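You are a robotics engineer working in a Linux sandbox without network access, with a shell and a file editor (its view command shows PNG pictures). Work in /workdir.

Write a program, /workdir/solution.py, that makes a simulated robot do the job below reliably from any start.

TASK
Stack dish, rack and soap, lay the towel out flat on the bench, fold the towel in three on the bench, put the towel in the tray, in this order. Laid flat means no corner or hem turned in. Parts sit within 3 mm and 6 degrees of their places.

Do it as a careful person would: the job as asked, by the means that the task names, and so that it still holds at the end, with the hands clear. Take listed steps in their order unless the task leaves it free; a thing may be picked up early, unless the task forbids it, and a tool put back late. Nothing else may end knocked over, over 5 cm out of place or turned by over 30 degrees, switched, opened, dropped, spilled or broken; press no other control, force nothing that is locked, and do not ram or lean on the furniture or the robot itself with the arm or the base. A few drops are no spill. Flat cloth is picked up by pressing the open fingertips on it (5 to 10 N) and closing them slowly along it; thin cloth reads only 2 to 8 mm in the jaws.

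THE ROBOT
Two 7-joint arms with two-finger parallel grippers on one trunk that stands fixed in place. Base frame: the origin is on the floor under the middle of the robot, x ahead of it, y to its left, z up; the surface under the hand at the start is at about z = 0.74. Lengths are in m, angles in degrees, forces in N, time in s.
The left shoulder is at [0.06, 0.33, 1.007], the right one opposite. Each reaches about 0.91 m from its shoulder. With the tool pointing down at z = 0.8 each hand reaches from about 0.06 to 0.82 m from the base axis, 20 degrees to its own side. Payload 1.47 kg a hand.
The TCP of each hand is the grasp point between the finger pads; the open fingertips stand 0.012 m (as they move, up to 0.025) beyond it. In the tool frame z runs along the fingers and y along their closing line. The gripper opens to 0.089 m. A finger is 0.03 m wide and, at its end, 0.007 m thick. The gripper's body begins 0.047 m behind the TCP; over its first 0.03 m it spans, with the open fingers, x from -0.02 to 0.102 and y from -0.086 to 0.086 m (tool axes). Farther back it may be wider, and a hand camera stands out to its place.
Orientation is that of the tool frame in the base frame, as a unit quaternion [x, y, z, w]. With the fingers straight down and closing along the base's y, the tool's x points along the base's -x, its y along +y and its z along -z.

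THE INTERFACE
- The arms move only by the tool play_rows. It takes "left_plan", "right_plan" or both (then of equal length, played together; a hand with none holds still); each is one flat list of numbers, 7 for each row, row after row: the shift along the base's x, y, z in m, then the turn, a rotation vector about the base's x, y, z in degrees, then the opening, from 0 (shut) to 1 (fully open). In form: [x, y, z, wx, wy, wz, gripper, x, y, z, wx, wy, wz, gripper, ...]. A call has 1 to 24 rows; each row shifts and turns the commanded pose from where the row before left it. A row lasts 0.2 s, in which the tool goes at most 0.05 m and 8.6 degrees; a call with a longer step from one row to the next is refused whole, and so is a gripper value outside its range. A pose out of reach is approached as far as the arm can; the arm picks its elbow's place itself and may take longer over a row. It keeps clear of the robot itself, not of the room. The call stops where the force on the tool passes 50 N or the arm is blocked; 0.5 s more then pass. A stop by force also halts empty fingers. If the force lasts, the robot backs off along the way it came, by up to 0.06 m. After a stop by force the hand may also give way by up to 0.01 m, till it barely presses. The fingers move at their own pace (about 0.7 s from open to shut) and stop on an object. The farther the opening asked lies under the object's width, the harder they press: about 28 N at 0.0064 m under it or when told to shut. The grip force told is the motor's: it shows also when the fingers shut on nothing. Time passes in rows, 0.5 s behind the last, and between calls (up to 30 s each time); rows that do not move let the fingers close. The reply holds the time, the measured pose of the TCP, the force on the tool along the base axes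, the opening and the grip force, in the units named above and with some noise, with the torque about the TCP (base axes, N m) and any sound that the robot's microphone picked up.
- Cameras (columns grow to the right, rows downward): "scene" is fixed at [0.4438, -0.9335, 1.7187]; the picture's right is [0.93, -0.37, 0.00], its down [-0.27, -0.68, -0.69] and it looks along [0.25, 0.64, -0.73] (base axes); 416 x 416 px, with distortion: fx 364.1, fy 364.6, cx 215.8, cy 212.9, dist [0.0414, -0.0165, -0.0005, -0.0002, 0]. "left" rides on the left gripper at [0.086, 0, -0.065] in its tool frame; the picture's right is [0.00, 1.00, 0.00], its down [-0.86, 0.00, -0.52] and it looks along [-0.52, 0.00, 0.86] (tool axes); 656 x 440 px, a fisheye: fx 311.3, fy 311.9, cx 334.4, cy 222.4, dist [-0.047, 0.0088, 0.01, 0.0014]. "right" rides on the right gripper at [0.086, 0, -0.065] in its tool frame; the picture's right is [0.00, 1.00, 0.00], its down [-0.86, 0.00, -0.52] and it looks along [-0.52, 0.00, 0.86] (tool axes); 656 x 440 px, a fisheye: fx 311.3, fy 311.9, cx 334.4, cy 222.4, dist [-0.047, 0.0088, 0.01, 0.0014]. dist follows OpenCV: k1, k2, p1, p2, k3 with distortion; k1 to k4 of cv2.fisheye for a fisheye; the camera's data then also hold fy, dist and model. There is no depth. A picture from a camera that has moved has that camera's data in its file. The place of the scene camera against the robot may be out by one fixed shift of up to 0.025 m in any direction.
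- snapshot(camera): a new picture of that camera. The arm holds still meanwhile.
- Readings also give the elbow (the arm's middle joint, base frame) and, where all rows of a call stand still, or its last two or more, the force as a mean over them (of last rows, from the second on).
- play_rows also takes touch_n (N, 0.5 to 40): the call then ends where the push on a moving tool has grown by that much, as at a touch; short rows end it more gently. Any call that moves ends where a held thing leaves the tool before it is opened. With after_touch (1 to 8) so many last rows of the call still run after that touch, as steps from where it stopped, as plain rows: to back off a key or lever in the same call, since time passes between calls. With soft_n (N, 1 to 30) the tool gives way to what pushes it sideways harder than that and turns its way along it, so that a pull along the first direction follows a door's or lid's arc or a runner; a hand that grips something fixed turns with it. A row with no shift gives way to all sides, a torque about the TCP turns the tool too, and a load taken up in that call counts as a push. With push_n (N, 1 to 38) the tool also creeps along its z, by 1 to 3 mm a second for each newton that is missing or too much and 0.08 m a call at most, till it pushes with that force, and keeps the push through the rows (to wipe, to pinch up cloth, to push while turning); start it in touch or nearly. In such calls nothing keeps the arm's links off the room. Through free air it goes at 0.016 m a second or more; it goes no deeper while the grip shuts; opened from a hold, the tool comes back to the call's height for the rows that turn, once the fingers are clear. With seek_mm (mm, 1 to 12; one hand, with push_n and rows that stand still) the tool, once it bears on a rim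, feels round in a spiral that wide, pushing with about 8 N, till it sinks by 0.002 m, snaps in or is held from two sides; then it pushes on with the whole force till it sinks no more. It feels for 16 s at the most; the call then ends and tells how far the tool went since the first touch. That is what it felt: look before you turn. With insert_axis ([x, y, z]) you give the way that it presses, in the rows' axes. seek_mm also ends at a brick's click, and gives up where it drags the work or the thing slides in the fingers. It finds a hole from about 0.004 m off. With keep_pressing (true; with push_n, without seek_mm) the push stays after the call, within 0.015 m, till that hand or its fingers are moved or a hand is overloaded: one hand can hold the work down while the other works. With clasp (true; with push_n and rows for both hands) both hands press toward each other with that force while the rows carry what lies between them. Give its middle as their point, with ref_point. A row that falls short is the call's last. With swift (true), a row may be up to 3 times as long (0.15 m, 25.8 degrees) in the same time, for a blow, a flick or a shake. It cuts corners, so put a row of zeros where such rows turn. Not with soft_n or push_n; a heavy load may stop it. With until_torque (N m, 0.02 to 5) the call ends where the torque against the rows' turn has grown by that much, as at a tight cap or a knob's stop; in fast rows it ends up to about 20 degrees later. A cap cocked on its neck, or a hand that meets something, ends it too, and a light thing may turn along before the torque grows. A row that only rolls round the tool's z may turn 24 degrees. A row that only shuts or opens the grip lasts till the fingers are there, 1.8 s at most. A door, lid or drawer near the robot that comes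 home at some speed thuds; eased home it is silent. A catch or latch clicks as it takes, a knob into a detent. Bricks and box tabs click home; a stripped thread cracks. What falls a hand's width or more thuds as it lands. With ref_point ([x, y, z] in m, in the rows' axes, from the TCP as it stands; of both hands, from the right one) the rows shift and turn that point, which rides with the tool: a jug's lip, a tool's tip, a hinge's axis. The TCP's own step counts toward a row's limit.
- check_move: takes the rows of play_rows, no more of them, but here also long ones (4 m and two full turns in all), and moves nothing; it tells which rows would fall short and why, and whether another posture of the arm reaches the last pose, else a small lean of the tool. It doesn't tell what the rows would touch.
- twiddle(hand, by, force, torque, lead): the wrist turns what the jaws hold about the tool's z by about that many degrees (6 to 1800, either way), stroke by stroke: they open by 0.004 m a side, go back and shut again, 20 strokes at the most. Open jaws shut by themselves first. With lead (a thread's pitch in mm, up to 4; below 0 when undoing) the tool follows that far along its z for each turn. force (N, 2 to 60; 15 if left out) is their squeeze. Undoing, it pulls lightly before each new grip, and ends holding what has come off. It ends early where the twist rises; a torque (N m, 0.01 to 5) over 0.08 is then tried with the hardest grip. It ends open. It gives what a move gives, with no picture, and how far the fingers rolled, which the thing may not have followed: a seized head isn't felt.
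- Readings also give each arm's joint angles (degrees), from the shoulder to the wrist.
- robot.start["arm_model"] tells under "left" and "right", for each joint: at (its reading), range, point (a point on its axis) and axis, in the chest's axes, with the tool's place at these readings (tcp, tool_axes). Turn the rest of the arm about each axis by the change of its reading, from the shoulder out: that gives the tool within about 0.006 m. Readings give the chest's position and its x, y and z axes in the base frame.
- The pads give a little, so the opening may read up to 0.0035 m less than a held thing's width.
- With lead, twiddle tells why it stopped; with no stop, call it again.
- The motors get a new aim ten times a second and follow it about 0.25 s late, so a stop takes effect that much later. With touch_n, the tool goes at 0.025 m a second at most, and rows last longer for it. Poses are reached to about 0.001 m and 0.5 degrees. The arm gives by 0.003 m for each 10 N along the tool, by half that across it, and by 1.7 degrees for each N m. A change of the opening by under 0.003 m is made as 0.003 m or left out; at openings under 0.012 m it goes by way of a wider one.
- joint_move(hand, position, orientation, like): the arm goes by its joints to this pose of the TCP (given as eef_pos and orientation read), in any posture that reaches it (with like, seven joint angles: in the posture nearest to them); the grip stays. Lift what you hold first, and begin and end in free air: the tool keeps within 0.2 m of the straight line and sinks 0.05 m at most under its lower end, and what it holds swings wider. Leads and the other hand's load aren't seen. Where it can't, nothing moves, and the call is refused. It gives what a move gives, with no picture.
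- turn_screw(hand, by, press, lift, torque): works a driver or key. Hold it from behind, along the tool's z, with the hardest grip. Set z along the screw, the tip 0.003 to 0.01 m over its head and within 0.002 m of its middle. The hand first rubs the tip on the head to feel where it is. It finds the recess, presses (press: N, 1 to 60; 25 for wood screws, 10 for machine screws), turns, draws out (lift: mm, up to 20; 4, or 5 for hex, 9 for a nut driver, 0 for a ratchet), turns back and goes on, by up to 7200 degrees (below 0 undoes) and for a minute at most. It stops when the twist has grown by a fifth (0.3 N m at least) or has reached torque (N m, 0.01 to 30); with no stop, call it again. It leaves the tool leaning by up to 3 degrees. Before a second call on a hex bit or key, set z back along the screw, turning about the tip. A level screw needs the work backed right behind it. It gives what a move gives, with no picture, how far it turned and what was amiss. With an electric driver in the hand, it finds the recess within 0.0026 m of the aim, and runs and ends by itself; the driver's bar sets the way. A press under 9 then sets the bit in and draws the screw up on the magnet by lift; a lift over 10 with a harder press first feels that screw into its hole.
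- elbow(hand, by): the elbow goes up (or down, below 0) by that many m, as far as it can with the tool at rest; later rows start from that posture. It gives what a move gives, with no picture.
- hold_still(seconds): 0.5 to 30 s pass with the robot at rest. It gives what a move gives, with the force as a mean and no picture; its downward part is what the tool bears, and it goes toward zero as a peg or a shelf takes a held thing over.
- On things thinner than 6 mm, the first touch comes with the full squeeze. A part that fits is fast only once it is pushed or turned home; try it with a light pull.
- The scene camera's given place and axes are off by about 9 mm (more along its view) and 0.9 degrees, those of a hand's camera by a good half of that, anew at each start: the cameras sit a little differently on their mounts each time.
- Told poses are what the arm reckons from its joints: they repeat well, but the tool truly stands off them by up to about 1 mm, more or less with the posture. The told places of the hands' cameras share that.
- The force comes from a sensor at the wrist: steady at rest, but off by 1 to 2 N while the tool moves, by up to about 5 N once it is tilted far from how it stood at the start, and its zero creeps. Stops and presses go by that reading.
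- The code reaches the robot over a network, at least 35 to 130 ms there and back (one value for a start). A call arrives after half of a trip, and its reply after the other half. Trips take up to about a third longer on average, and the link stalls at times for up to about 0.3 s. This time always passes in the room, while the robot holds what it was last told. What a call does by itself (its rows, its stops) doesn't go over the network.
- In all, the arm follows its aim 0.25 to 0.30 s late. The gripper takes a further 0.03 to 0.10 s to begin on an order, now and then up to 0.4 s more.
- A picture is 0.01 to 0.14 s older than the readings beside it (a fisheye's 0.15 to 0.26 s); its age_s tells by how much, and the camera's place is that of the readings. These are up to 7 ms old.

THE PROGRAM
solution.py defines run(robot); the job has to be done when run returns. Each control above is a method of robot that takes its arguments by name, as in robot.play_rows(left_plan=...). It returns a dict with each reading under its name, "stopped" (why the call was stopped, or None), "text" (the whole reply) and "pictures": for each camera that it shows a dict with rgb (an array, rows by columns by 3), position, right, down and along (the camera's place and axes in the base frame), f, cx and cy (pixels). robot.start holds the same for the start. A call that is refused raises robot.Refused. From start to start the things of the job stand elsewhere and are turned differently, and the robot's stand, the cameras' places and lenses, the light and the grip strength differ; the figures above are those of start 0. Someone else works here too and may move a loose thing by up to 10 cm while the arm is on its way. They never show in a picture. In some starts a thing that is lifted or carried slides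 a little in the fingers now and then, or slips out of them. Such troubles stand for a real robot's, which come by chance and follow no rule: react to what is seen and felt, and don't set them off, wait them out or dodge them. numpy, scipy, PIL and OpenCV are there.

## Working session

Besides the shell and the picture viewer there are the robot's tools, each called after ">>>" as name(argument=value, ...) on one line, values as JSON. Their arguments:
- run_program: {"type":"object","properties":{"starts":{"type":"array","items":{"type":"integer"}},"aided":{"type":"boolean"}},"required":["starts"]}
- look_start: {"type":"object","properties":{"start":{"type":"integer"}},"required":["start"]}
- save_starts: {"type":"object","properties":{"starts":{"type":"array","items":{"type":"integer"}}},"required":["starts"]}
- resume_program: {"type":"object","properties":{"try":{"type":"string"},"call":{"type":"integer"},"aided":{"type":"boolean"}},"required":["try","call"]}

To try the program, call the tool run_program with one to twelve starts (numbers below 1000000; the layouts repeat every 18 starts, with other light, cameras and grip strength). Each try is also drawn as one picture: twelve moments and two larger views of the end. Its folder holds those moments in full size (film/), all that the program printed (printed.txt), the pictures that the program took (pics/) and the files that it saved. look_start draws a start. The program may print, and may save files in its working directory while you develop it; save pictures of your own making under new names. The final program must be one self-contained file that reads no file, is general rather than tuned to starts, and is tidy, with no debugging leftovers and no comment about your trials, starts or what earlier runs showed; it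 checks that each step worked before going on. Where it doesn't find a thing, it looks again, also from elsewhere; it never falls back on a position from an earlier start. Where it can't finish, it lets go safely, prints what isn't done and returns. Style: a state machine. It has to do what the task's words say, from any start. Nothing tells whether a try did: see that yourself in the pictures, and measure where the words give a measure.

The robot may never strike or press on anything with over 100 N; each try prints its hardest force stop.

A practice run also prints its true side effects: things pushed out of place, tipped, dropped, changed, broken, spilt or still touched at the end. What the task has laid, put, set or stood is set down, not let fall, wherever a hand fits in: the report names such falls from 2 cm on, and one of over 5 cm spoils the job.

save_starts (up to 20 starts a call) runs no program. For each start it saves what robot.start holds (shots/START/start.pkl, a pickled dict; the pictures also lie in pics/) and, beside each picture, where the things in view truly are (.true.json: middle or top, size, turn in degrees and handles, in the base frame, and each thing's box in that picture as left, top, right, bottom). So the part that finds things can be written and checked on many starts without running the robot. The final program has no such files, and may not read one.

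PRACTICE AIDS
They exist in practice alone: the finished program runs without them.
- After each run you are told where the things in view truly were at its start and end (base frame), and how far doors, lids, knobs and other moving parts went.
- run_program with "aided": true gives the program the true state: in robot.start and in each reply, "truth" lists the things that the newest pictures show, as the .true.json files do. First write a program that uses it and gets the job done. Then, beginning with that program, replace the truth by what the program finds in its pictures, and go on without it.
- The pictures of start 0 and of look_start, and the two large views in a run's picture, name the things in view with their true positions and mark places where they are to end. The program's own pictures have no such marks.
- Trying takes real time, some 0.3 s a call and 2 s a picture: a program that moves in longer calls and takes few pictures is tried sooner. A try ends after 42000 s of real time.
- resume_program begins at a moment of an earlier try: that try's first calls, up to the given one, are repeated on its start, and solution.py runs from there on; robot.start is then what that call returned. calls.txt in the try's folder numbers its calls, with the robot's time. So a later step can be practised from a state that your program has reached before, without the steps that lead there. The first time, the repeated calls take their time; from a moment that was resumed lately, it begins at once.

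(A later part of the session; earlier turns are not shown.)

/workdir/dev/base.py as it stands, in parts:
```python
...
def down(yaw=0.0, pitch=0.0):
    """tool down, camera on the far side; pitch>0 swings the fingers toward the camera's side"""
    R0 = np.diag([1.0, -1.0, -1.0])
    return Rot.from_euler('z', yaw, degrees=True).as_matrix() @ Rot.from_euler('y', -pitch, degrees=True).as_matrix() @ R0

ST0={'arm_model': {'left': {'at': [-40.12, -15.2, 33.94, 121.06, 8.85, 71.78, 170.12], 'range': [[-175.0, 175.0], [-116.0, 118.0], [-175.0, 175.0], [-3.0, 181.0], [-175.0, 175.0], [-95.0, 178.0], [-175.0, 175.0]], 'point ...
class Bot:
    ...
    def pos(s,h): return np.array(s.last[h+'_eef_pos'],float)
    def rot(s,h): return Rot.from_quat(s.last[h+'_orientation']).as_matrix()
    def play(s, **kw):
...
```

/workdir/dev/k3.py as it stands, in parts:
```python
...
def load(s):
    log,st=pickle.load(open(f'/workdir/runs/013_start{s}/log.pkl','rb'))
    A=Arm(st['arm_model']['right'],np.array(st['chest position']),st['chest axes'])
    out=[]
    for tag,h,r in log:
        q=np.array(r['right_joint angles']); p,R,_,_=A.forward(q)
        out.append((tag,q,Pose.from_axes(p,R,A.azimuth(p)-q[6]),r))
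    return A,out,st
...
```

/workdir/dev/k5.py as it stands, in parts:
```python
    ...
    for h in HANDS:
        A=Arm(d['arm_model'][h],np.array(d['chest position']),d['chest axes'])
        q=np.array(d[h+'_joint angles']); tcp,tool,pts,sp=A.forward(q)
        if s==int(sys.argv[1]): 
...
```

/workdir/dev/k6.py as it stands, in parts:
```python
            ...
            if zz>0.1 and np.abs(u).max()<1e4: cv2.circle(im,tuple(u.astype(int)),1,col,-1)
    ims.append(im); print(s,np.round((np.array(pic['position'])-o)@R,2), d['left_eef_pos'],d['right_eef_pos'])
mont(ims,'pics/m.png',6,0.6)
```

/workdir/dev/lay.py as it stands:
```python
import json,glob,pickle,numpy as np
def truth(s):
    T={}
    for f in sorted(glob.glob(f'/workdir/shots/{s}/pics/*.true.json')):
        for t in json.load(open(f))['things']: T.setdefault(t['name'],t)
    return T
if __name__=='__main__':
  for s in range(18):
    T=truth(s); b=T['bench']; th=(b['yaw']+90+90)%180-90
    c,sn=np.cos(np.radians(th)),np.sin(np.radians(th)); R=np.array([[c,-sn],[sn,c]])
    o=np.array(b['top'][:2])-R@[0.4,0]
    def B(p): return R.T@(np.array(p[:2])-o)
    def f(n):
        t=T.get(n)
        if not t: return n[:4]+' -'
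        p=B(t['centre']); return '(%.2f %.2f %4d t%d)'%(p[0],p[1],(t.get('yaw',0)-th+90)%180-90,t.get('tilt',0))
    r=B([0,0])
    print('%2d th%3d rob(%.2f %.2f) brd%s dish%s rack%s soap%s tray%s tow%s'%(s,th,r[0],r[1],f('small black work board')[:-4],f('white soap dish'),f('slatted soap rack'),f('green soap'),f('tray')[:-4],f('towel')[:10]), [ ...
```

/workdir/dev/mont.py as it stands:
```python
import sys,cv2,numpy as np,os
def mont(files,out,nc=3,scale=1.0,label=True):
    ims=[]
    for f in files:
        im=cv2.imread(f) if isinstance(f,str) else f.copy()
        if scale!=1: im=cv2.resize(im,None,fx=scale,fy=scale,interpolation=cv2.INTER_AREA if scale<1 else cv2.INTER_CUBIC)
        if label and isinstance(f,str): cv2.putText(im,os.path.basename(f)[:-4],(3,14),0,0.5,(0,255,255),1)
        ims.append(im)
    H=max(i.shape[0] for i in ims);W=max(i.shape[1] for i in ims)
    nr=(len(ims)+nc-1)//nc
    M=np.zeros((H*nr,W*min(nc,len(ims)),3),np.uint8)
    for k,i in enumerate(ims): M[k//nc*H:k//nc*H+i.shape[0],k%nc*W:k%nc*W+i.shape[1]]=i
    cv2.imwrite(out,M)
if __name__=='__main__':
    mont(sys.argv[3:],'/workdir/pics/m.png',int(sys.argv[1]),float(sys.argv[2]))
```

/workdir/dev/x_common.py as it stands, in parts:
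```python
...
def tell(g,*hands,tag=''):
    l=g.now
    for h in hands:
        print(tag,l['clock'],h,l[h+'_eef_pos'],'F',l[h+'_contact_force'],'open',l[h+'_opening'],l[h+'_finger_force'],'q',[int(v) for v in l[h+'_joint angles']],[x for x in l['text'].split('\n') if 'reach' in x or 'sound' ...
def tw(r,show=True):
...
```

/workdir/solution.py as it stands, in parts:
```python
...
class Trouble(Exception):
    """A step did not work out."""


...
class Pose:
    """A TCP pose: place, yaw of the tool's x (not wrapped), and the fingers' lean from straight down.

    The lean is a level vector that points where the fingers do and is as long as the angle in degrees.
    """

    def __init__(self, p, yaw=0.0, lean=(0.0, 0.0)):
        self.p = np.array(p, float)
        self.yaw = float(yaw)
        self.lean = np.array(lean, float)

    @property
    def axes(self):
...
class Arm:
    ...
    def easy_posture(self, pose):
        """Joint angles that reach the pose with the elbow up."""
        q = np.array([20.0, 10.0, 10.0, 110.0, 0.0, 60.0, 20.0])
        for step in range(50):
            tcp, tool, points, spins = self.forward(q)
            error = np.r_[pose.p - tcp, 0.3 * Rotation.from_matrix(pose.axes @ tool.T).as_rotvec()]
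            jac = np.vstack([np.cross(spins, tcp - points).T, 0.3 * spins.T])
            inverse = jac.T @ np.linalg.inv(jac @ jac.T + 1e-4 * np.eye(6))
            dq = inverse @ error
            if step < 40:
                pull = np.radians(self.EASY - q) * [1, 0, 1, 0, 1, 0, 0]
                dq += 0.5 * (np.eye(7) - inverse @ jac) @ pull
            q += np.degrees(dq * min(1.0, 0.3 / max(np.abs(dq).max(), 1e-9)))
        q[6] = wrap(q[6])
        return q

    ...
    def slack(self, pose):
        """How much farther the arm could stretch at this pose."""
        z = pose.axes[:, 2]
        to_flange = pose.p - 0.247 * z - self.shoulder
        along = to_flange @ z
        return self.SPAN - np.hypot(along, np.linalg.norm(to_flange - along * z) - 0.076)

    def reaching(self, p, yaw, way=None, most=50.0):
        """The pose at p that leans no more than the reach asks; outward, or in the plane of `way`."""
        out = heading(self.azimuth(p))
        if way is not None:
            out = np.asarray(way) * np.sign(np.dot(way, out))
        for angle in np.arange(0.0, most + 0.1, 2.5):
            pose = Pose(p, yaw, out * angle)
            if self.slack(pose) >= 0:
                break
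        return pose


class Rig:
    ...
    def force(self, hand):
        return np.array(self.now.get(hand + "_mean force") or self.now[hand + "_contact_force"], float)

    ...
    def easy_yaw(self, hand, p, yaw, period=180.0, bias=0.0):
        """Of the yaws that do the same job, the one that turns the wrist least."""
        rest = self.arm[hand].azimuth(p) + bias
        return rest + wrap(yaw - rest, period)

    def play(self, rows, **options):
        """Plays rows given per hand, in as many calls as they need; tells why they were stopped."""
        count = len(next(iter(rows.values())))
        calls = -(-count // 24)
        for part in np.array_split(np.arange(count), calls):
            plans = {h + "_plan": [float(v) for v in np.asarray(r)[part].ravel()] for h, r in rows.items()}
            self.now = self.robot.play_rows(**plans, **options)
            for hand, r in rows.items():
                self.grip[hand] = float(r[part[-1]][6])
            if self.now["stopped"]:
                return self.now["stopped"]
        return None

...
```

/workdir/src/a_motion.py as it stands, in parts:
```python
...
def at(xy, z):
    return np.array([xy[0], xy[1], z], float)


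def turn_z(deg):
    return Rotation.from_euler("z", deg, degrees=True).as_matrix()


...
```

View /workdir/pics/m.png

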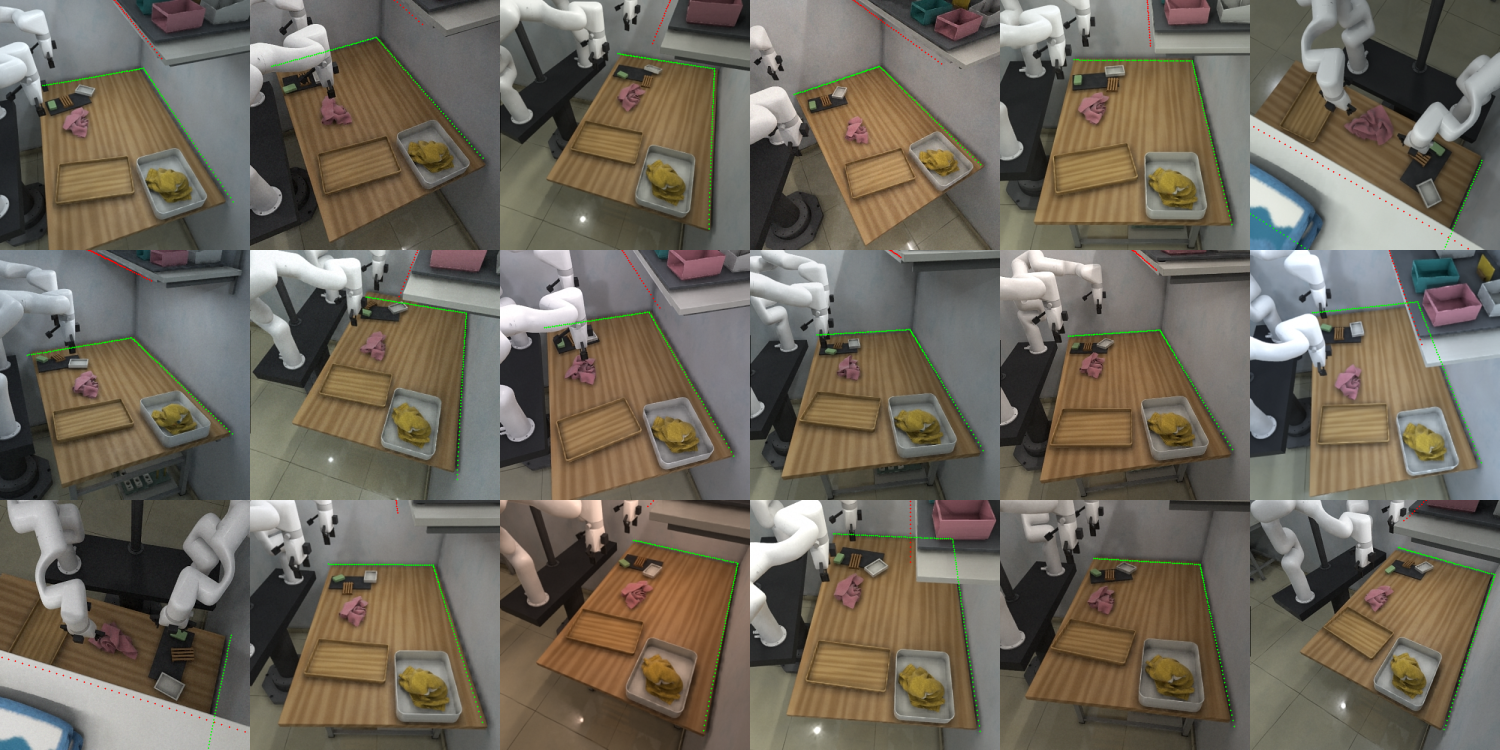

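```bash
cd /workdir
cat > dev/c1.py <<'EOF'
exec(open('/workdir/src/a_motion.py').read())
import pickle,sys
sys.path.insert(0,'dev')
from lay import truth
import matplotlib
EOF
python3 dev/c1.py 2>&1 | tail -1
cat > dev/c1.py <<'EOF'
exec(open('/workdir/src/a_motion.py').read())
import pickle,sys
sys.path.insert(0,'dev')
from lay import truth
np.set_printoptions(precision=2,suppress=True,linewidth=200)
def proj(P,pic):
    R=np.array([pic['right'],pic['down'],pic['along']]); X=(np.atleast_2d(P)-pic['position'])@R.T
    r=np.hypot(X[:,0],X[:,1]); t=np.arctan2(r,X[:,2]); k=pic['dist']; td=t*(1+k[0]*t**2+k[1]*t**4+k[2]*t**6+k[3]*t**8)
    return np.c_[pic['cx']+pic['f']*td*X[:,0]/r,pic['cy']+pic['fy']*td*X[:,1]/r]
for s in range(18):
  for cam in ('left',):
    d=pickle.load(open(f'shots/{s}/start.pkl','rb')); pic=d['pictures'][cam]; T=truth(s)
    L=np.log(cv2.GaussianBlur(pic['rgb'].astype(np.float32),(0,0),1.2)+4); F=np.dstack([L[...,0]-L[...,1],L[...,2]-L[...,1],L[...,1]])
    b=T['bench']; th=(b['yaw']+90+90)%180-90; R=turn_z(th); o=at(b['top'],0)-R@[0.4,0,0]
    def med(P):
        uv=proj(P,pic); ok=(uv>=0).all(1)&(uv<[655,439]).all(1)
        if not ok.any(): return np.full(3,np.nan)
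        u=uv[ok].round().astype(int); return np.median(F[u[:,1],u[:,0]],0)
    rng=np.random.default_rng(0)
    def box(lo,hi): return rng.uniform(lo,hi,(300,3))@R.T+o
    def near(n,r,dz=0): return np.array(T[n]['centre'])+np.c_[rng.uniform(-r,r,(100,2)),np.full(100,dz)]
    w=med(box([0.02,0.0,0.74],[0.5,0.25,0.74]))
    print('%2d'%s,'wood',w,'tow',med(near('towel',0.03,0.015))-w,'soap',med(near('green soap',0.012,0.012))-w,'dish',med(near('white soap dish',0.02))-w,'brd',med(near('small black work board',0.07,0.006))-w,'wall',med(box([0,0.6,0.78],[0.3,0.6,0.9]))-w,'floor',med(box([-0.15,-0.2,0.74],[-0.03,0.4,0.74]))-w)
EOF
python3 dev/c1.py
```

```text
ModuleNotFoundError: No module named 'matplotlib'
 0 wood [ 0.2  -0.32  4.83] tow [0.16 0.39 0.03] soap [-0.39  0.03  0.29] dish [-0.21  0.29  0.4 ] brd [-0.21  0.33 -0.66] wall [-0.21  0.32  0.02] floor [-0.21  0.3  -3.26]
 1 wood [ 0.26 -0.34  4.57] tow [ 0.18  0.39 -0.05] soap [nan nan nan] dish [-0.22  0.3   0.42] brd [-0.2  0.3 -0.9] wall [-0.22  0.33 -0.01] floor [-0.26  0.34 -2.96]
 2 wood [ 0.15 -0.3   4.68] tow [ 0.17  0.39 -0.12] soap [-0.41  0.02  0.32] dish [-0.21  0.29  0.32] brd [-0.24  0.35 -0.72] wall [-0.23  0.33  0.02] floor [-0.21  0.18  0.06]
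 3 wood [ 0.25 -0.37  4.86] tow [ 0.2   0.39 -0.92] soap [-0.36  0.07  0.26] dish [-0.2   0.31  0.39] brd [-0.13  0.12 -0.72] wall [-0.2   0.34 -0.06] floor [-0.19  0.21  0.02]
 4 wood [ 0.21 -0.39  4.9 ] tow [ 0.17  0.39 -0.06] soap [-0.4   0.02  0.26] dish [-0.21  0.3   0.33] brd [-0.22  0.35 -0.76] wall [-0.21  0.33  0.01] floor [-0.2   0.24  0.19]
 5 wood [ 0.21 -0.35  4.65] tow [ 0.21  0.41 -0.38] soap [-0.43  0.    0.21] dish [-0.21  0.3   0.38] brd [-0.22  0.35 -0.86] wall [-0.21  0.33  0.02] floor [-0.24  0.36 -3.19]
 6 wood [ 0.18 -0.29  4.8 ] tow [0.15 0.38 0.08] soap [-0.42 -0.01  0.19] dish [-0.2   0.28  0.47] brd [-0.22  0.34 -0.78] wall [-0.21  0.32  0.01] floor [-0.21  0.24 -3.31]
 7 wood [ 0.21 -0.33  4.66] tow [0.15 0.4  0.03] soap [-0.42  0.01  0.26] dish [-0.21  0.3   0.34] brd [-0.23  0.36 -0.82] wall [-0.22  0.33 -0.01] floor [-0.24  0.31 -3.17]
 8 wood [ 0.22 -0.32  4.54] tow [ 0.21  0.41 -0.28] soap [-0.43  0.01  0.29] dish [-0.22  0.3   0.42] brd [-0.21  0.3  -0.85] wall [-0.23  0.34 -0.03] floor [-0.18  0.37 -3.13]
 9 wood [ 0.17 -0.32  4.67] tow [ 0.19  0.4  -0.04] soap [-0.41  0.02  0.32] dish [-0.21  0.3   0.4 ] brd [-0.23  0.34 -0.78] wall [-0.23  0.33  0.02] floor [-0.2   0.19  0.12]
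10 wood [ 0.26 -0.39  4.54] tow [ 0.16  0.39 -0.36] soap [nan nan nan] dish [-0.22  0.31  0.46] brd [-0.21  0.33 -0.88] wall [-0.23  0.33 -0.04] floor [-0.18  0.5  -3.05]
11 wood [ 0.13 -0.27  4.79] tow [0.14 0.39 0.04] soap [-0.42  0.01  0.16] dish [-0.2   0.29  0.35] brd [-0.21  0.33 -0.91] wall [-0.22  0.34 -0.  ] floor [-0.2   0.22  0.15]
12 wood [ 0.24 -0.3   4.76] tow [ 0.19  0.39 -0.17] soap [-0.42  0.01  0.21] dish [-0.21  0.29  0.39] brd [-0.22  0.35 -0.76] wall [-0.22  0.33  0.01] floor [-0.21  0.24 -1.17]
13 wood [ 0.22 -0.37  4.85] tow [ 0.17  0.4  -0.09] soap [-0.4   0.02  0.24] dish [-0.21  0.3   0.35] brd [-0.22  0.35 -0.81] wall [-0.21  0.33  0.03] floor [-0.19  0.2   0.03]
14 wood [ 0.2  -0.33  4.6 ] tow [0.13 0.38 0.1 ] soap [-0.42 -0.    0.28] dish [-0.21  0.29  0.47] brd [-0.21  0.31 -0.81] wall [-0.22  0.32  0.07] floor [-0.21  0.2  -0.04]
15 wood [ 0.27 -0.4   4.68] tow [0.16 0.4  0.  ] soap [-0.43  0.01  0.24] dish [-0.22  0.3   0.45] brd [-0.22  0.34 -0.85] wall [-0.23  0.34 -0.07] floor [nan nan nan]
16 wood [ 0.24 -0.32  4.58] tow [ 0.19  0.4  -0.11] soap [-0.42  0.01  0.2 ] dish [-0.21  0.29  0.37] brd [-0.22  0.34 -0.82] wall [-0.22  0.33  0.02] floor [-0.2   0.23  0.19]
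17 wood [ 0.23 -0.36  4.72] tow [ 0.16  0.4  -0.13] soap [-0.38  0.04  0.29] dish [-0.2   0.31  0.33] brd [-0.21  0.35 -0.78] wall [-0.21  0.33 -0.02] floor [-0.2   0.2  -0.06]
```

```bash
cd /workdir && cp src/a_motion.py dev/a_motion_v1.py && sed -i 's#/workdir/src/a_motion.py#/workdir/dev/a_motion_v1.py#' dev/k3.py dev/k5.py dev/c1.py && cat > src/a_motion.py <<'EOF'
import itertools

import cv2
import numpy as np
from scipy import ndimage, optimize
from scipy.spatial.transform import Rotation

HANDS = ("left", "right")
OTHER = {"left": "right", "right": "left"}
SIDE = {"left": 1.0, "right": -1.0}
FULL_OPENING = 0.0888
CAMERA_IN_TOOL = np.array([0.086, 0.0, -0.065])
BENCH_Z = 0.74
SAFE_GAP = 0.025


class Trouble(Exception):
    """A step did not work out."""


# ---------------------------------------------------------------- geometry

def unit(v):
    v = np.asarray(v, float)
    return v / np.maximum(np.linalg.norm(v, axis=-1, keepdims=True), 1e-12)


def length(v):
    return np.linalg.norm(v, axis=-1)


def heading(deg):
    return np.array([np.cos(np.radians(deg)), np.sin(np.radians(deg))])


def bearing(v):
    return float(np.degrees(np.arctan2(v[1], v[0])))


def wrap(deg, period=360.0):
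    return (deg + period / 2) % period - period / 2


def across(v):
    return np.array([-v[1], v[0]])


def at(xy, z):
    xy = np.asarray(xy, float)[..., :2]
    return np.concatenate([xy, np.broadcast_to(np.asarray(z, float)[..., None], xy.shape[:-1] + (1,))], axis=-1)


def turn_z(deg):
    return Rotation.from_euler("z", deg, degrees=True).as_matrix()


class Patch:
    """A rectangle seen from above: its middle, the bearing of its first axis, and its two sizes."""

    def __init__(self, middle, angle, size):
        self.middle = np.array(middle[:2], float)
        self.angle = float(angle)
        self.size = np.array(size, float)
        self.axes = np.array([heading(angle), heading(angle + 90)])

    def local(self, p):
        return (np.asarray(p)[..., :2] - self.middle) @ self.axes.T

    def place(self, uv):
        return self.middle + np.asarray(uv, float) @ self.axes

    def corners(self):
        return self.place(np.array([[-1, -1], [1, -1], [1, 1], [-1, 1]]) * self.size / 2)

    def outline(self, count=8):
        c = self.corners()
        return np.concatenate([np.linspace(a, b, count, endpoint=False) for a, b in zip(c, np.roll(c, -1, 0))])

    def gap(self, p):
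        """The distance of points from the rectangle; below 0 inside it."""
        d = np.abs(self.local(p)) - self.size / 2
        return length(np.maximum(d, 0.0)) + np.minimum(d.max(-1), 0.0)

    def gap_to(self, other):
        return min(self.gap(other.outline()).min(), other.gap(self.outline()).min(), self.gap(other.middle))


class Pose:
    """A TCP pose: place, yaw of the tool's x (not wrapped), and the fingers' lean from straight down.

    The lean is a level vector that points where the fingers do and is as long as the angle in degrees.
    """

    def __init__(self, p, yaw=0.0, lean=(0.0, 0.0)):
        self.p = np.array(p, float)
        self.yaw = float(yaw)
        self.lean = np.array(lean, float)
        tilt = Rotation.from_rotvec([self.lean[1], -self.lean[0], 0.0], degrees=True).as_matrix()
        self.axes = tilt @ turn_z(self.yaw) @ np.diag([1.0, -1.0, -1.0])

    @staticmethod
    def from_axes(p, axes, near_yaw):
        z = axes[:, 2]
        lean = unit(z[:2]) * np.degrees(np.arctan2(np.hypot(z[0], z[1]), -z[2]))
        upright = Rotation.from_rotvec([-lean[1], lean[0], 0.0], degrees=True).as_matrix() @ axes
        return Pose(p, near_yaw + wrap(bearing(upright[:, 0]) - near_yaw), lean)

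    def moved_to(self, p):
        return Pose(p, self.yaw, self.lean)

    def raised(self, dz):
        return self.moved_to(self.p + [0.0, 0.0, dz])

    def backed(self, distance):
        return self.moved_to(self.p - distance * self.axes[:, 2])

    def toward(self, other, s):
        return Pose(self.p + s * (other.p - self.p), self.yaw + s * (other.yaw - self.yaw),
                    self.lean + s * (other.lean - self.lean))


def in_step(paths, step=0.04, turn=8.0, gentle=False):
    """Cuts each hand's path into the same number of short pieces; `gentle` starts and ends slowly."""
    longest = max(len(path) for path in paths.values())
    paths = {h: path + path[-1:] * (max(longest, 2) - len(path)) for h, path in paths.items()}
    legs = np.max([[max(length(b.p - a.p) / step, (abs(b.yaw - a.yaw) + length(b.lean - a.lean)) / turn, 1e-6)
                    for a, b in zip(path, path[1:])] for path in paths.values()], axis=0)
    marks = np.r_[0.0, np.cumsum(legs)]
    pace = np.ones(int(np.ceil(marks[-1])))
    if gentle:
        pace = np.r_[0.25, 0.5, 0.75, pace[3:], 0.75, 0.5, 0.25]
    times = np.r_[0.0, np.cumsum(pace)] * marks[-1] / pace.sum()
    leg = np.minimum(np.searchsorted(marks, times, side="right") - 1, len(legs) - 1)
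    return {h: [path[k].toward(path[k + 1], (t - marks[k]) / legs[k]) for k, t in zip(leg, times)]
            for h, path in paths.items()}


# ---------------------------------------------------------------- arms

class Arm:
    """The kinematics and the bulk of one arm. Joint angles may come in stacks."""

    EASY = np.array([0.0, 0.0, 0.0, 90.0, 0.0, 90.0, 0.0])
    SPAN = 0.632
    RADII = np.array([0.06, 0.06, 0.055, 0.05, 0.035, 0.045, 0.055, 0.055, 0.05, 0.04, 0.04, 0.03, 0.02])

    def __init__(self, model, chest, chest_axes, side):
        axes = np.array(chest_axes, float).T
        self.side = side
        self.zero = np.array(model["at"], float)
        self.limits = np.array(model["range"], float)
        self.points = np.array(model["point"]) @ axes.T + chest
        self.spins = unit(np.array(model["axis"]) @ axes.T)
        self.skews = np.cross(np.eye(3), self.spins[:, None])
        self.tcp = axes @ np.array(model["tcp"]) + chest
        self.tool = axes @ np.array(model["tool_axes"]).T
        self.shoulder = self.points[0]

    def forward(self, q):
        """The TCP, the tool's axes, and a point and the direction of each joint's axis."""
        angle = np.radians(q - self.zero)[..., None, None]
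        turns = np.eye(3) + np.sin(angle) * self.skews + (1 - np.cos(angle)) * (self.skews @ self.skews)
        rot, shift, points, spins = np.broadcast_to(np.eye(3), q.shape[:-1] + (3, 3)), 0.0, [], []
        for k in range(7):
            points.append(rot @ self.points[k] + shift)
            spins.append(rot @ self.spins[k])
            rot = rot @ turns[..., k, :, :]
            shift = points[-1] - rot @ self.points[k]
        return rot @ self.tcp + shift, rot @ self.tool, np.stack(points, -2), np.stack(spins, -2)

    def balls(self, q):
        """The middles of the balls (RADII) that cover the arm from the upper arm to the fingertips."""
        tcp, tool, points, spins = self.forward(q)
        elbow, wrist, flange = (points[..., k, :] for k in (3, 5, 6))
        out, bow = self.side * spins[..., 3, :], self.side * spins[..., 5, :]
        x, y, z = (tool[..., k] for k in range(3))
        forearm = -self.side * spins[..., 4, :]
        return np.stack([(self.shoulder + points[..., 2, :]) / 2, points[..., 2, :], elbow + 0.07 * out,
                         wrist - 0.24 * forearm, wrist - 0.11 * forearm + 0.085 * bow, wrist + 0.075 * bow,
                         wrist, flange - 0.09 * z, flange + 0.02 * z, tcp - 0.07 * z + 0.045 * y,
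                         tcp - 0.07 * z - 0.045 * y, tcp - 0.075 * z + 0.08 * x, tcp], -2)

    def linearise(self, q, pose):
        """The least joint step that leads to the pose, and the step's Jacobian and its inverse."""
        tcp, tool, points, spins = self.forward(q)
        twist = Rotation.from_matrix(pose.axes @ np.swapaxes(tool, -1, -2)).as_rotvec()
        error = np.concatenate([pose.p - tcp, 0.3 * twist], -1)
        columns = np.concatenate([np.cross(spins, tcp[..., None, :] - points), 0.3 * spins], -1)
        jacobian = np.swapaxes(columns, -1, -2)
        inverse = columns @ np.linalg.inv(jacobian @ columns + 2e-5 * np.eye(6))
        return np.degrees(inverse @ error[..., None])[..., 0], jacobian, inverse

    def track(self, q, poses):
        """The joint angles that the arm passes when it follows the poses with the least joint motion."""
        passed = []
        for pose in poses:
            for _ in range(2):
                q = q + np.clip(self.linearise(q, pose)[0], -20.0, 20.0)
            passed.append(q)
        return np.array(passed)

    def easy_posture(self, pose):
        """Joint angles that reach the pose with the elbow up."""
        turn = -self.side * self.azimuth(pose.p)
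        q = np.array([turn, 10.0, 0.0, 110.0, 0.0, 60.0, self.side * pose.yaw + turn])
        for count in range(30):
            step, jacobian, inverse = self.linearise(q, pose)
            if count < 25:
                step += 0.7 * (np.eye(7) - inverse @ jacobian) @ ((self.EASY - q) * [0, 0, 1, 0, 0.3, 0, 0])
            q += step * min(1.0, 20.0 / max(np.abs(step).max(), 1e-9))
        return q

    def swivels(self, q, pose, count=14):
        """Postures that hold the pose as the elbow swings either way; q is the middle one."""
        way = np.linalg.svd(self.linearise(q, pose)[1])[2][-1] * [[1.0], [-1.0]]
        found = [np.array([q, q])]
        for _ in range(count):
            found.append(self.track(found[-1] + 14.0 * way, [pose])[0])
            way = unit(found[-1] - found[-2])
        found = np.array(found)
        return np.concatenate([found[:0:-1, 1], found[:, 0]])

    def azimuth(self, p):
        return bearing(np.asarray(p)[:2] - self.shoulder[:2])

    def slack(self, pose):
        """How much farther the arm could stretch at this pose."""
        z = pose.axes[:, 2]
        to_flange = pose.p - 0.247 * z - self.shoulder
        along = to_flange @ z
        return self.SPAN - np.hypot(along, length(to_flange - along * z) - 0.076)

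    def reaching(self, p, yaw, way=None, most=50.0):
        """The pose at p that leans no more than the reach asks; outward, or in the plane of `way`."""
        out = heading(self.azimuth(p))
        if way is not None:
            out = np.asarray(way) * np.sign(np.dot(way, out))
        for angle in np.arange(0.0, most + 0.1, 2.5):
            pose = Pose(p, yaw, out * angle)
            if self.slack(pose) >= 0:
                break
        return pose


class Rig:
    """Moves the two arms along poses, clear of the room, and keeps the newest readings."""

    SHELF_FROM, SHELF_Z = 0.03, 1.37

    def __init__(self, robot):
        self.robot = robot
        self.now = start = robot.start
        self.bench = None
        self.arm = {h: Arm(start["arm_model"][h], np.array(start["chest position"]), start["chest axes"], SIDE[h])
                    for h in HANDS}
        self.grip = {h: 0.0 if start[h + "_finger_force"] > 3 else min(1.0, self.opening(h) / FULL_OPENING)
                     for h in HANDS}

    def opening(self, hand):
        return self.now[hand + "_opening"]

    def force(self, hand):
        return np.array(self.now.get(hand + "_mean force") or self.now[hand + "_contact_force"], float)

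    def joints(self, hand):
        return np.array(self.now[hand + "_joint angles"], float)

    def pose(self, hand):
        p = np.array(self.now[hand + "_eef_pos"], float)
        axes = Rotation.from_quat(self.now[hand + "_orientation"]).as_matrix()
        q = self.joints(hand)
        return Pose.from_axes(p, axes, self.arm[hand].azimuth(p) + SIDE[hand] * q[6])

    def easy_yaw(self, hand, p, yaw, period=180.0, bias=0.0):
        """Of the yaws that do the same job, the one that turns the wrist least."""
        rest = self.arm[hand].azimuth(p) + bias
        return rest + wrap(yaw - rest, period)

    def margin(self, hand, q, other=None):
        """The least gap that postures leave to walls, shelf, joint limits and the other arm's posture."""
        arm = self.arm[hand]
        balls = arm.balls(q)
        local = self.bench.local(balls)
        walls = (self.bench.size / 2 - np.stack([local[..., 0], np.abs(local[..., 1])], -1)).min(-1)
        shelf = length(np.maximum(np.stack([self.SHELF_FROM - local[..., 0], self.SHELF_Z - balls[..., 2]], -1), 0))
        gap = (np.minimum(walls, shelf) - arm.RADII).min(-1)
        gap = np.minimum(gap, 0.004 * np.minimum(q - arm.limits[:, 0], arm.limits[:, 1] - q).min(-1))
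        if other is not None:
            theirs = self.arm[OTHER[hand]].balls(other)
            apart = length(balls[..., :, None, :] - theirs[..., None, :, :]) - arm.RADII[:, None] - arm.RADII
            gap = np.minimum(gap, apart.min((-1, -2)) + 0.015)
        return gap

    def best_posture(self, hand, path, other=None):
        """The posture to begin a path in, with the gap that the arm then keeps all the way."""
        arm = self.arm[hand]
        poses = in_step({hand: path}, 0.05, 12.0)[hand]
        if min(arm.slack(pose) for pose in poses) < -0.008:
            return None, -1.0
        choices = arm.swivels(arm.easy_posture(path[0]), path[0])
        gaps = self.margin(hand, arm.track(choices, poses), other).min(0)
        best = np.argmax(np.minimum(gaps, 0.06) - 0.001 * np.abs(np.arange(len(choices)) - len(choices) // 2))
        return choices[best], gaps[best]

    def play(self, rows, **options):
        """Plays rows given per hand, in as many calls as they need; tells why they were stopped."""
        count = len(next(iter(rows.values())))
        for part in np.array_split(np.arange(count), -(-count // 24)):
            plans = {h + "_plan": [float(v) for v in np.asarray(r)[part].ravel()] for h, r in rows.items()}
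            self.now = self.robot.play_rows(**plans, **options)
            for hand, r in rows.items():
                self.grip[hand] = float(r[part[-1]][6])
            if self.now["stopped"]:
                return self.now["stopped"]
        return None

    def follow(self, paths, step=0.04, turn=8.0, grips=None, gentle=False, settle=0, **options):
        """Moves the hands in step through their poses. Without `touch_n`, a stop on the way is trouble."""
        def pieces():
            return in_step({h: [self.pose(h)] + (p if isinstance(p, list) else [p]) for h, p in paths.items()},
                           step, turn, gentle)

        for hand, poses in pieces().items():
            self.make_room(hand, poses)
        rows = {}
        for hand, poses in pieces().items():
            grip = (grips or {}).get(hand, self.grip[hand])
            poses = poses + poses[-1:] * settle
            rows[hand] = [np.r_[b.p - a.p, Rotation.from_matrix(b.axes @ a.axes.T).as_rotvec(degrees=True), grip]
                          for a, b in zip(poses, poses[1:])]
        stopped = self.play(rows, **options)
        if stopped and "touch_n" not in options:
            raise Trouble("a move was stopped: " + str(stopped))
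        return stopped

    def make_room(self, hand, poses):
        """Swings the elbow, with the tool at rest, if it would come too near the room on this path."""
        arm, q = self.arm[hand], self.joints(hand)
        enough = min(SAFE_GAP, self.margin(hand, q) - 0.003)
        if self.margin(hand, arm.track(q, poses)).min() >= enough:
            return
        choices = arm.swivels(q, poses[0])
        middle = len(choices) // 2
        here = self.margin(hand, choices)
        gaps = self.margin(hand, arm.track(choices, poses)).min(0)
        for k in range(len(choices)):
            if here[min(k, middle):max(k, middle) + 1].min() < enough:
                gaps[k] = -1.0
        best = np.argmax(np.minimum(gaps, 0.05) - 0.001 * np.abs(np.arange(len(choices)) - middle))
        if gaps[best] < enough:
            raise Trouble(f"the {hand} arm has no room for a move")
        stride = 1 if poses[0].p[2] < BENCH_Z + 0.1 else 3
        for k in np.linspace(middle, best, 1 - (-abs(best - middle) // stride))[1:]:
            self.move_joints(hand, poses[0], choices[int(round(k))])

    def move_joints(self, hand, pose, q):
        self.now = self.robot.joint_move(
            hand=hand, position=[float(v) for v in pose.p], like=[float(v) for v in q],
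            orientation=[float(v) for v in Rotation.from_matrix(pose.axes).as_quat()])
        if self.now["stopped"]:
            raise Trouble("a move was stopped: " + str(self.now["stopped"]))

    def go(self, hand, pose, then=(), grip=None, settle=0):
        """Takes a hand through free air to a pose, into a posture that suits the poses to come."""
        arm, q, start, other = self.arm[hand], self.joints(hand), self.pose(hand), self.joints(OTHER[hand])
        goal, gap = self.best_posture(hand, [pose, *then])
        if goal is None:
            raise Trouble(f"a pose is out of the {hand} hand's reach")
        straight = arm.track(q, in_step({hand: [start, pose]})[hand])
        onward = arm.track(straight[-1], in_step({hand: [pose, *then]})[hand])
        straight_gap = min(self.margin(hand, straight, other).min(), self.margin(hand, onward).min())
        if straight_gap < min(gap, 0.05) - 0.005 or np.abs(straight[-1] - goal).max() > 40:
            swing = np.linspace(q, goal, 25)
            low = arm.forward(swing)[0][:, 2].min() < min(start.p[2], pose.p[2], BENCH_Z + 0.15) - 0.015
            if not low and self.margin(hand, swing, other).min() >= min(SAFE_GAP, self.margin(hand, q, other) - 0.003):
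                try:
                    self.move_joints(hand, pose, goal)
                    if grip is None and not settle:
                        return
                    pose = Pose.from_axes(pose.p, pose.axes, self.pose(hand).yaw)
                except self.robot.Refused:
                    pass
        self.follow({hand: pose}, grips=None if grip is None else {hand: grip}, settle=settle)

    def set_grip(self, grips, rows=1, **options):
        return self.play({h: [np.r_[np.zeros(6), self.grip[h] + (g - self.grip[h]) * (k + 1) / rows]
                              for k in range(rows)] for h, g in grips.items()}, **options)

    def wait(self, seconds):
        self.now = self.robot.hold_still(seconds=seconds)
EOF
cat > dev/h.py <<'EOF'
"""dev header: loads the sources and gives offline helpers"""
import glob,pickle,sys,time,json,os
for _f in sorted(glob.glob('/workdir/src/[a-y]_*.py')): exec(compile(open(_f).read(),_f,'exec'))
sys.path.insert(0,'/workdir/dev')
from lay import truth
from mont import mont
np.set_printoptions(precision=3,suppress=True,linewidth=190)
class Fake:
    class Refused(Exception): pass
    def __init__(s,n): s.start=pickle.load(open(f'/workdir/shots/{n%18}/start.pkl','rb'))
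def true_bench(n):
    b=truth(n%18)['bench']; return Patch(b['top'],wrap(b['yaw']+90,180),(0.8,1.2))
def true_patch(n,name):
    t=truth(n%18)[name]; return Patch(t['centre'],t['yaw'],t['size'][:2])
EOF
cat > dev/k7.py <<'EOF'
exec(open('/workdir/dev/h.py').read())
for s in range(18):
    g=Rig(Fake(s)); g.bench=true_bench(s)
    out=[]
    t=time.time()
    for h in HANDS:
        q=g.joints(h); P=Pose([0.39,0.3*SIDE[h],1.05])
        q1,gap=g.best_posture(h,[P])
        out.append('%s now %.3f home %.3f swing %.3f q %s'%(h,g.margin(h,q,g.joints(OTHER[h])),gap,g.margin(h,np.linspace(q,q1,25),g.joints(OTHER[h])).min(),q1.round().astype(int)))
    print(s,*out,'%.2f'%(time.time()-t))
g=Rig(Fake(6)); g.bench=true_bench(6)
for P in (Pose([0.33,0.07,1.2],45),Pose([0.3,0.0,1.3],0),Pose([0.55,0.3,0.8],0),Pose([0.55,0.3,0.8],90),Pose([0.32,0.3,0.8],90),Pose([0.3,0.05,0.77],90)):
    q,gap=g.best_posture('left',[P]); print(q.round(),gap, g.arm['left'].forward(q)[0]-P.p, g.margin('left',g.arm['left'].easy_posture(P)))
A=g.arm['left']; q=np.zeros(7); print(A.balls(q)); print(g.arm['right'].balls(q))
EOF
python3 dev/k7.py
```

```text
0 left now 0.020 home 0.124 swing 0.020 q [  5 -29   0 130   0  79   5] right now 0.135 home 0.152 swing 0.126 q [  5 -29   0 130   0  79   5] 0.03
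1 left now 0.078 home 0.124 swing 0.078 q [  5 -29   0 130   0  79   5] right now 0.118 home 0.150 swing 0.118 q [  5 -29   0 130   0  79   5] 0.03
2 left now 0.062 home 0.077 swing 0.062 q [  5 -29   0 130   0  79   5] right now 0.144 home 0.178 swing 0.144 q [  5 -29   0 130   0  79   5] 0.03
3 left now 0.046 home 0.203 swing 0.046 q [  5 -29   0 130   0  79   5] right now 0.158 home 0.037 swing 0.037 q [  5 -29   0 130   0  79   5] 0.03
4 left now 0.028 home 0.059 swing 0.026 q [ -5 -29   8 130   4  79   1] right now 0.145 home 0.202 swing 0.145 q [  5 -29   0 130   0  79   5] 0.03
5 left now 0.055 home 0.065 swing 0.052 q [  5 -29   0 130   0  79   5] right now 0.114 home 0.203 swing 0.114 q [  5 -29   0 130   0  79   5] 0.03
6 left now 0.002 home 0.059 swing 0.002 q [-25 -32  23 130  12  80  -7] right now 0.115 home 0.203 swing 0.115 q [  5 -29   0 130   0  79   5] 0.03
7 left now 0.057 home 0.059 swing 0.051 q [  5 -29   0 130   0  79   5] right now 0.114 home 0.202 swing 0.114 q [  5 -29   0 130   0  79   5] 0.03
8 left now 0.031 home 0.068 swing 0.031 q [ -5 -29   8 130   4  79   1] right now 0.116 home 0.193 swing 0.116 q [  5 -29   0 130   0  79   5] 0.03
9 left now 0.007 home 0.072 swing 0.007 q [-15 -30  16 130   8  79  -3] right now 0.098 home 0.203 swing 0.098 q [  5 -29   0 130   0  79   5] 0.04
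10 left now 0.074 home 0.070 swing 0.070 q [ -5 -29   8 130   4  79   1] right now 0.140 home 0.203 swing 0.140 q [  5 -29   0 130   0  79   5] 0.03
11 left now 0.032 home 0.081 swing 0.031 q [-15 -30  16 130   8  79  -3] right now 0.115 home 0.203 swing 0.115 q [  5 -29   0 130   0  79   5] 0.03
12 left now 0.034 home 0.093 swing 0.034 q [  5 -29   0 130   0  79   5] right now 0.090 home 0.184 swing 0.090 q [  5 -29   0 130   0  79   5] 0.03
13 left now 0.041 home 0.066 swing 0.041 q [  5 -29   0 130   0  79   5] right now 0.138 home 0.203 swing 0.138 q [  5 -29   0 130   0  79   5] 0.03
14 left now 0.047 home 0.075 swing 0.046 q [ -5 -29   8 130   4  79   1] right now 0.114 home 0.203 swing 0.114 q [  5 -29   0 130   0  79   5] 0.03
15 left now 0.070 home 0.065 swing 0.062 q [-35 -35  30 130  17  81 -12] right now 0.091 home 0.203 swing 0.091 q [  5 -29   0 130   0  79   5] 0.03
16 left now 0.004 home 0.120 swing 0.004 q [  5 -29   0 130   0  79   5] right now 0.132 home 0.154 swing 0.125 q [  5 -29   0 130   0  79   5] 0.03
17 left now -0.001 home 0.076 swing -0.001 q [ -5 -29   8 130   4  79   1] right now 0.098 home 0.203 swing 0.098 q [  5 -29   0 130   0  79   5] 0.03
[-10. -20.  39.  93.  13. 103.  76.] 0.07216051955485442 [-0.  0. -0.] 0.022127126481601693
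[ 54.   8.  -0.  48.  -0. 124.  54.] 0.09960820943519827 [ 0. -0. -0.] 0.09960820943519855
[ 38.  23. -36. 123.  20.  40. -11.] 0.06204677063143792 [-0.  0.  0.] 0.024564938226510673
[ 30.  21. -27. 123.  15.  39.  83.] 0.0548239577301767 [-0.  0.  0.] 0.024556817209963104
[-48. -40.  65. 166.  53.  47.  60.] 0.058838011210751745 [-0. -0.  0.] 0.012841102220892901
[ 49.   5.  -0. 150.  -0.  25. 139.] 0.09274911350904569 [-0.  0.  0.] 0.09274911350904574
[[ 0.06   0.33   1.153]
 [ 0.06   0.33   1.3  ]
 [ 0.112  0.4    1.3  ]
 [ 0.035  0.33   1.402]
 [ 0.035  0.415  1.532]
 [ 0.035  0.405  1.642]
 [ 0.035  0.33   1.642]
 [-0.041  0.33   1.649]
 [-0.041  0.33   1.759]
 [-0.041  0.285  1.819]
 [-0.041  0.375  1.819]
 [-0.121  0.33   1.814]
 [-0.041  0.33   1.889]]
[[ 0.06  -0.33   1.153]
 [ 0.06  -0.33   1.3  ]
 [ 0.112 -0.4    1.3  ]
 [ 0.035 -0.33   1.402]
 [ 0.035 -0.415  1.532]
 [ 0.035 -0.405  1.642]
 [ 0.035 -0.33   1.642]
 [-0.041 -0.33   1.649]
 [-0.041 -0.33   1.759]
 [-0.041 -0.375  1.819]
 [-0.041 -0.285  1.819]
 [-0.121 -0.33   1.814]
 [-0.041 -0.33   1.889]]
```

```bash
cd /workdir && cat > src/b_vision.py <<'EOF'


# ---------------------------------------------------------------- pictures

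UNSEEN, WOOD, PINK, GREEN, WHITE, GREY, DARK = range(7)
TINTS = {WOOD: (0.0, 0.0), PINK: (0.15, 0.38), GREEN: (-0.41, 0.02), GREY: (-0.21, 0.30)}


class View:
    """A hand camera's picture. Colours are taken relative to the bench's wood, which undoes any cast."""

    def __init__(self, rig, hand, picture, mount):
        self.hand, self.picture, self.mount = hand, picture, mount
        self.rgb = np.asarray(picture["rgb"], np.float32)
        self.seen = self.unhidden(rig)
        logs = np.log(cv2.GaussianBlur(self.rgb, (0, 0), 1.0) + 4.0)
        colour = np.dstack([logs[..., 0] - logs[..., 1], logs[..., 2] - logs[..., 1], logs[..., 1]])
        warm = self.seen & (colour[..., 2] > 3.7) & (colour[..., 0] > 0.03) & (colour[..., 1] < -0.17)
        if warm.sum() < 2000:
            raise Trouble("the bench is not in the picture")
        self.colour = colour - np.median(colour[warm], axis=0)

    def camera(self, mount=None):
        """The camera's place and axes, with the correction (shift, turn) of its mount."""
        mount = self.mount if mount is None else mount
        axes = np.array([self.picture[k] for k in ("right", "down", "along")], float)
        return self.picture["position"] + mount[:3] @ axes, Rotation.from_rotvec(mount[3:]).as_matrix() @ axes

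    def project(self, points, mount=None):
        place, axes = self.camera(mount)
        p, pic = (points - place) @ axes.T, self.picture
        off = np.maximum(np.hypot(p[..., 0], p[..., 1]), 1e-9)
        angle = np.minimum(np.arctan2(off, p[..., 2]), 1.5)
        scale = angle * np.polyval(np.r_[pic["dist"][::-1], 1.0], angle ** 2) / off
        return np.stack([pic["cx"] + pic["f"] * scale * p[..., 0], pic["cy"] + pic["fy"] * scale * p[..., 1]], -1)

    def unhidden(self, rig):
        """The pixels inside the lens's circle that neither the own gripper nor the other arm covers."""
        seen = np.zeros(self.rgb.shape[:2], np.uint8)
        cv2.circle(seen, (int(self.picture["cx"]), int(self.picture["cy"])), int(1.0 * self.picture["f"]), 1, -1)
        tool, half = rig.pose(self.hand), rig.opening(self.hand) / 2
        tip = 0.027 - 0.29 * half
        boxes = [((-0.017, 0.017), (half - 0.002, half + 0.011), (tip - 0.035, tip)),
                 ((-0.018, 0.018), (half - 0.002, half + 0.024), (tip - 0.065, tip - 0.035)),
                 ((-0.022, 0.022), (half * 0.6, half + 0.04), (-0.1, tip - 0.055)),
                 ((-0.04, 0.04), (0.0, 0.06), (-0.1, -0.052))]
        for box, side in itertools.product(boxes, (1, -1)):
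            corners = np.array(list(itertools.product(*box))) * [1, side, 1]
            pairs = np.array([(a + b) / 2 for a, b in itertools.combinations_with_replacement(corners, 2)])
            pixels = self.project(tool.p + pairs @ tool.axes.T)
            cv2.fillConvexPoly(seen, cv2.convexHull(pixels.astype(np.int32)), 0)
        other = OTHER[self.hand]
        shell = unit([p for p in itertools.product((-1, 0, 1), repeat=3) if any(p)])
        place, axes = self.camera()
        for ball, radius in zip(rig.arm[other].balls(rig.joints(other)), Arm.RADII + 0.012):
            if (ball - place) @ axes[2] > radius:
                cv2.fillConvexPoly(seen, cv2.convexHull(self.project(ball + radius * shell).astype(np.int32)), 0)
        return cv2.erode(seen, np.ones((7, 7), np.uint8), borderValue=0) > 0

    def sample(self, image, pixels):
        """The picture's values at pixels that are given in rows and columns."""
        return cv2.remap(image.astype(np.float32), pixels.astype(np.float32), None, cv2.INTER_LINEAR)

    def classes(self, points):
        """What is seen at these points of the room."""
        pixels = self.project(points)
        colour = self.sample(self.colour, pixels)
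        nearest = np.argmin([length(colour[..., :2] - tint) for tint in TINTS.values()], axis=0)
        found = np.array(list(TINTS))[nearest]
        found[(found == GREY) & (colour[..., 2] > 0.14)] = WHITE
        found[(found == GREY) & (colour[..., 2] < -0.5)] = DARK
        found[self.sample(self.seen, pixels) < 0.99] = UNSEEN
        return found


class Grid:
    """Points on a level plane, laid out like a picture's pixels."""

    def __init__(self, middle, half, z, pitch):
        self.pitch = pitch
        self.low = np.asarray(middle[:2], float) - half
        steps = np.arange(int(2 * half / pitch) + 1) * pitch
        self.points = at(self.low + np.stack(np.meshgrid(steps, steps), -1), z)

    def place(self, pixels):
        return self.low + np.asarray(pixels, float) * self.pitch

    def pixels(self, xy):
        return (np.asarray(xy)[..., :2] - self.low) / self.pitch

    def read(self, image, xy):
        pixels = self.pixels(xy)
        return ndimage.map_coordinates(image.astype(np.float32), [pixels[..., 1], pixels[..., 0]], order=1)

    def blobs(self, mask, least_area):
        """The connected parts of a mask, the largest first."""
        labels, count = ndimage.label(mask)
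        areas = np.bincount(labels.ravel(), minlength=count + 1)[1:] * self.pitch ** 2
        return [labels == k + 1 for k in np.argsort(-areas) if areas[k] >= least_area]

    def box(self, mask):
        """The least rectangle round a mask, its long axis first."""
        middle, size, angle = cv2.minAreaRect(np.argwhere(mask)[:, ::-1].astype(np.float32))
        if size[0] < size[1]:
            size, angle = size[::-1], angle + 90
        return Patch(self.place(middle), wrap(angle, 180), (np.array(size) + 1) * self.pitch)

    def match(self, evidence, size, angles, rim):
        """The rectangle of this size with the most evidence inside it and the least in a rim round it."""
        reach = int((length(size) / 2 + rim) / self.pitch) + 1
        offsets = np.stack(np.meshgrid(*[np.arange(-reach, reach + 1) * self.pitch] * 2), -1)
        best = (-np.inf, None)
        for angle in angles:
            gap = Patch((0, 0), angle, size).gap(offsets)
            kernel = np.clip(-2 * gap / self.pitch, -1, 1) * (gap < rim)
            score = cv2.filter2D(evidence.astype(np.float32), -1, kernel, borderType=cv2.BORDER_CONSTANT)
            _, top, _, where = cv2.minMaxLoc(score)
            if top > best[0]:
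                best = (top, Patch(self.place(where), angle, size))
        return best[1], best[0] * self.pitch ** 2


def find_bench(views):
    """The bench's top, its first axis pointing away from the robot."""
    grid = Grid((0.7, 0.0), 1.0, BENCH_Z, 0.008)
    evidence = 0.0
    for view in views:
        found = view.classes(grid.points)
        evidence = evidence + np.where(found == WOOD, 1.0, np.where(found == UNSEEN, 0.0, -0.5))
    rough, _ = grid.match(evidence, (0.8, 1.2), np.arange(-45.0, 46.0, 3.0), 0.06)
    bench, _ = grid.match(evidence, (0.8, 1.2), rough.angle + np.arange(-3.0, 3.1, 0.5), 0.06)
    return bench
EOF
cat > dev/v1.py <<'EOF'
exec(open('/workdir/dev/h.py').read())
PAL=np.array([[0,0,0],[60,130,190],[200,120,255],[80,220,80],[255,255,255],[140,140,140],[90,40,20]],np.uint8)
ims=[]
for s in range(18):
    r=Fake(s); g=Rig(r); t=time.time()
    V=[View(g,h,r.start['pictures'][h],np.zeros(6)) for h in HANDS]
    b=find_bench(V); tb=true_bench(s)
    print(s,tb.local(b.middle),b.angle-tb.angle,'front',tb.local(b.place([-0.4,0.6])),'%.1f'%(time.time()-t))
    if s in (0,3,5,10,11,15):
        for v in V:
            im=v.rgb[...,::-1].copy(); im[~v.seen]=im[~v.seen]*0.6+[90,0,0]
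            ims.append(cv2.resize(im.astype(np.uint8),None,fx=0.6,fy=0.6))
            G=Grid((0.6,0),0.8,BENCH_Z,0.006); c=PAL[v.classes(G.points)]
            cv2.polylines(c,[G.pixels(b.corners()).astype(np.int32)],True,(0,0,255)); ims.append(c)
mont(ims,'pics/m.png',4)
EOF
python3 dev/v1.py
```

```text
0 [0.001 0.001] 0.0 front [-0.399  0.601] 0.5
1 [-0.009 -0.006] -0.5 front [-0.404  0.598] 0.5
2 [-0.009  0.003] -1.5 front [-0.393  0.613] 0.4
3 [-0.006 -0.001] -0.5 front [-0.401  0.603] 0.4
4 [-0.     0.006] 1.0 front [-0.411  0.599] 0.4
5 [-0.003 -0.005] 1.5 front [-0.418  0.584] 0.4
6 [ 0.002 -0.007] -1.0 front [-0.387  0.6  ] 0.4
7 [-0.013  0.001] 1.0 front [-0.423  0.594] 0.4
8 [0.011 0.011] -0.5 front [-0.384  0.615] 0.4
9 [-0.002  0.001] 0.0 front [-0.402  0.601] 0.4
10 [-0.005 -0.002] 0.0 front [-0.405  0.598] 0.4
11 [-0.   -0.02] -0.5 front [-0.395  0.583] 0.4
12 [-0.003  0.012] 0.0 front [-0.403  0.612] 0.4
13 [-0.003  0.003] 1.0 front [-0.413  0.596] 0.4
14 [-0.002 -0.009] 0.0 front [-0.402  0.591] 0.4
15 [0.005 0.003] 0.5 front [-0.401  0.599] 0.4
16 [0.001 0.013] 0.0 front [-0.399  0.613] 0.4
17 [0.    0.001] 0.0 front [-0.4    0.601] 0.4
```

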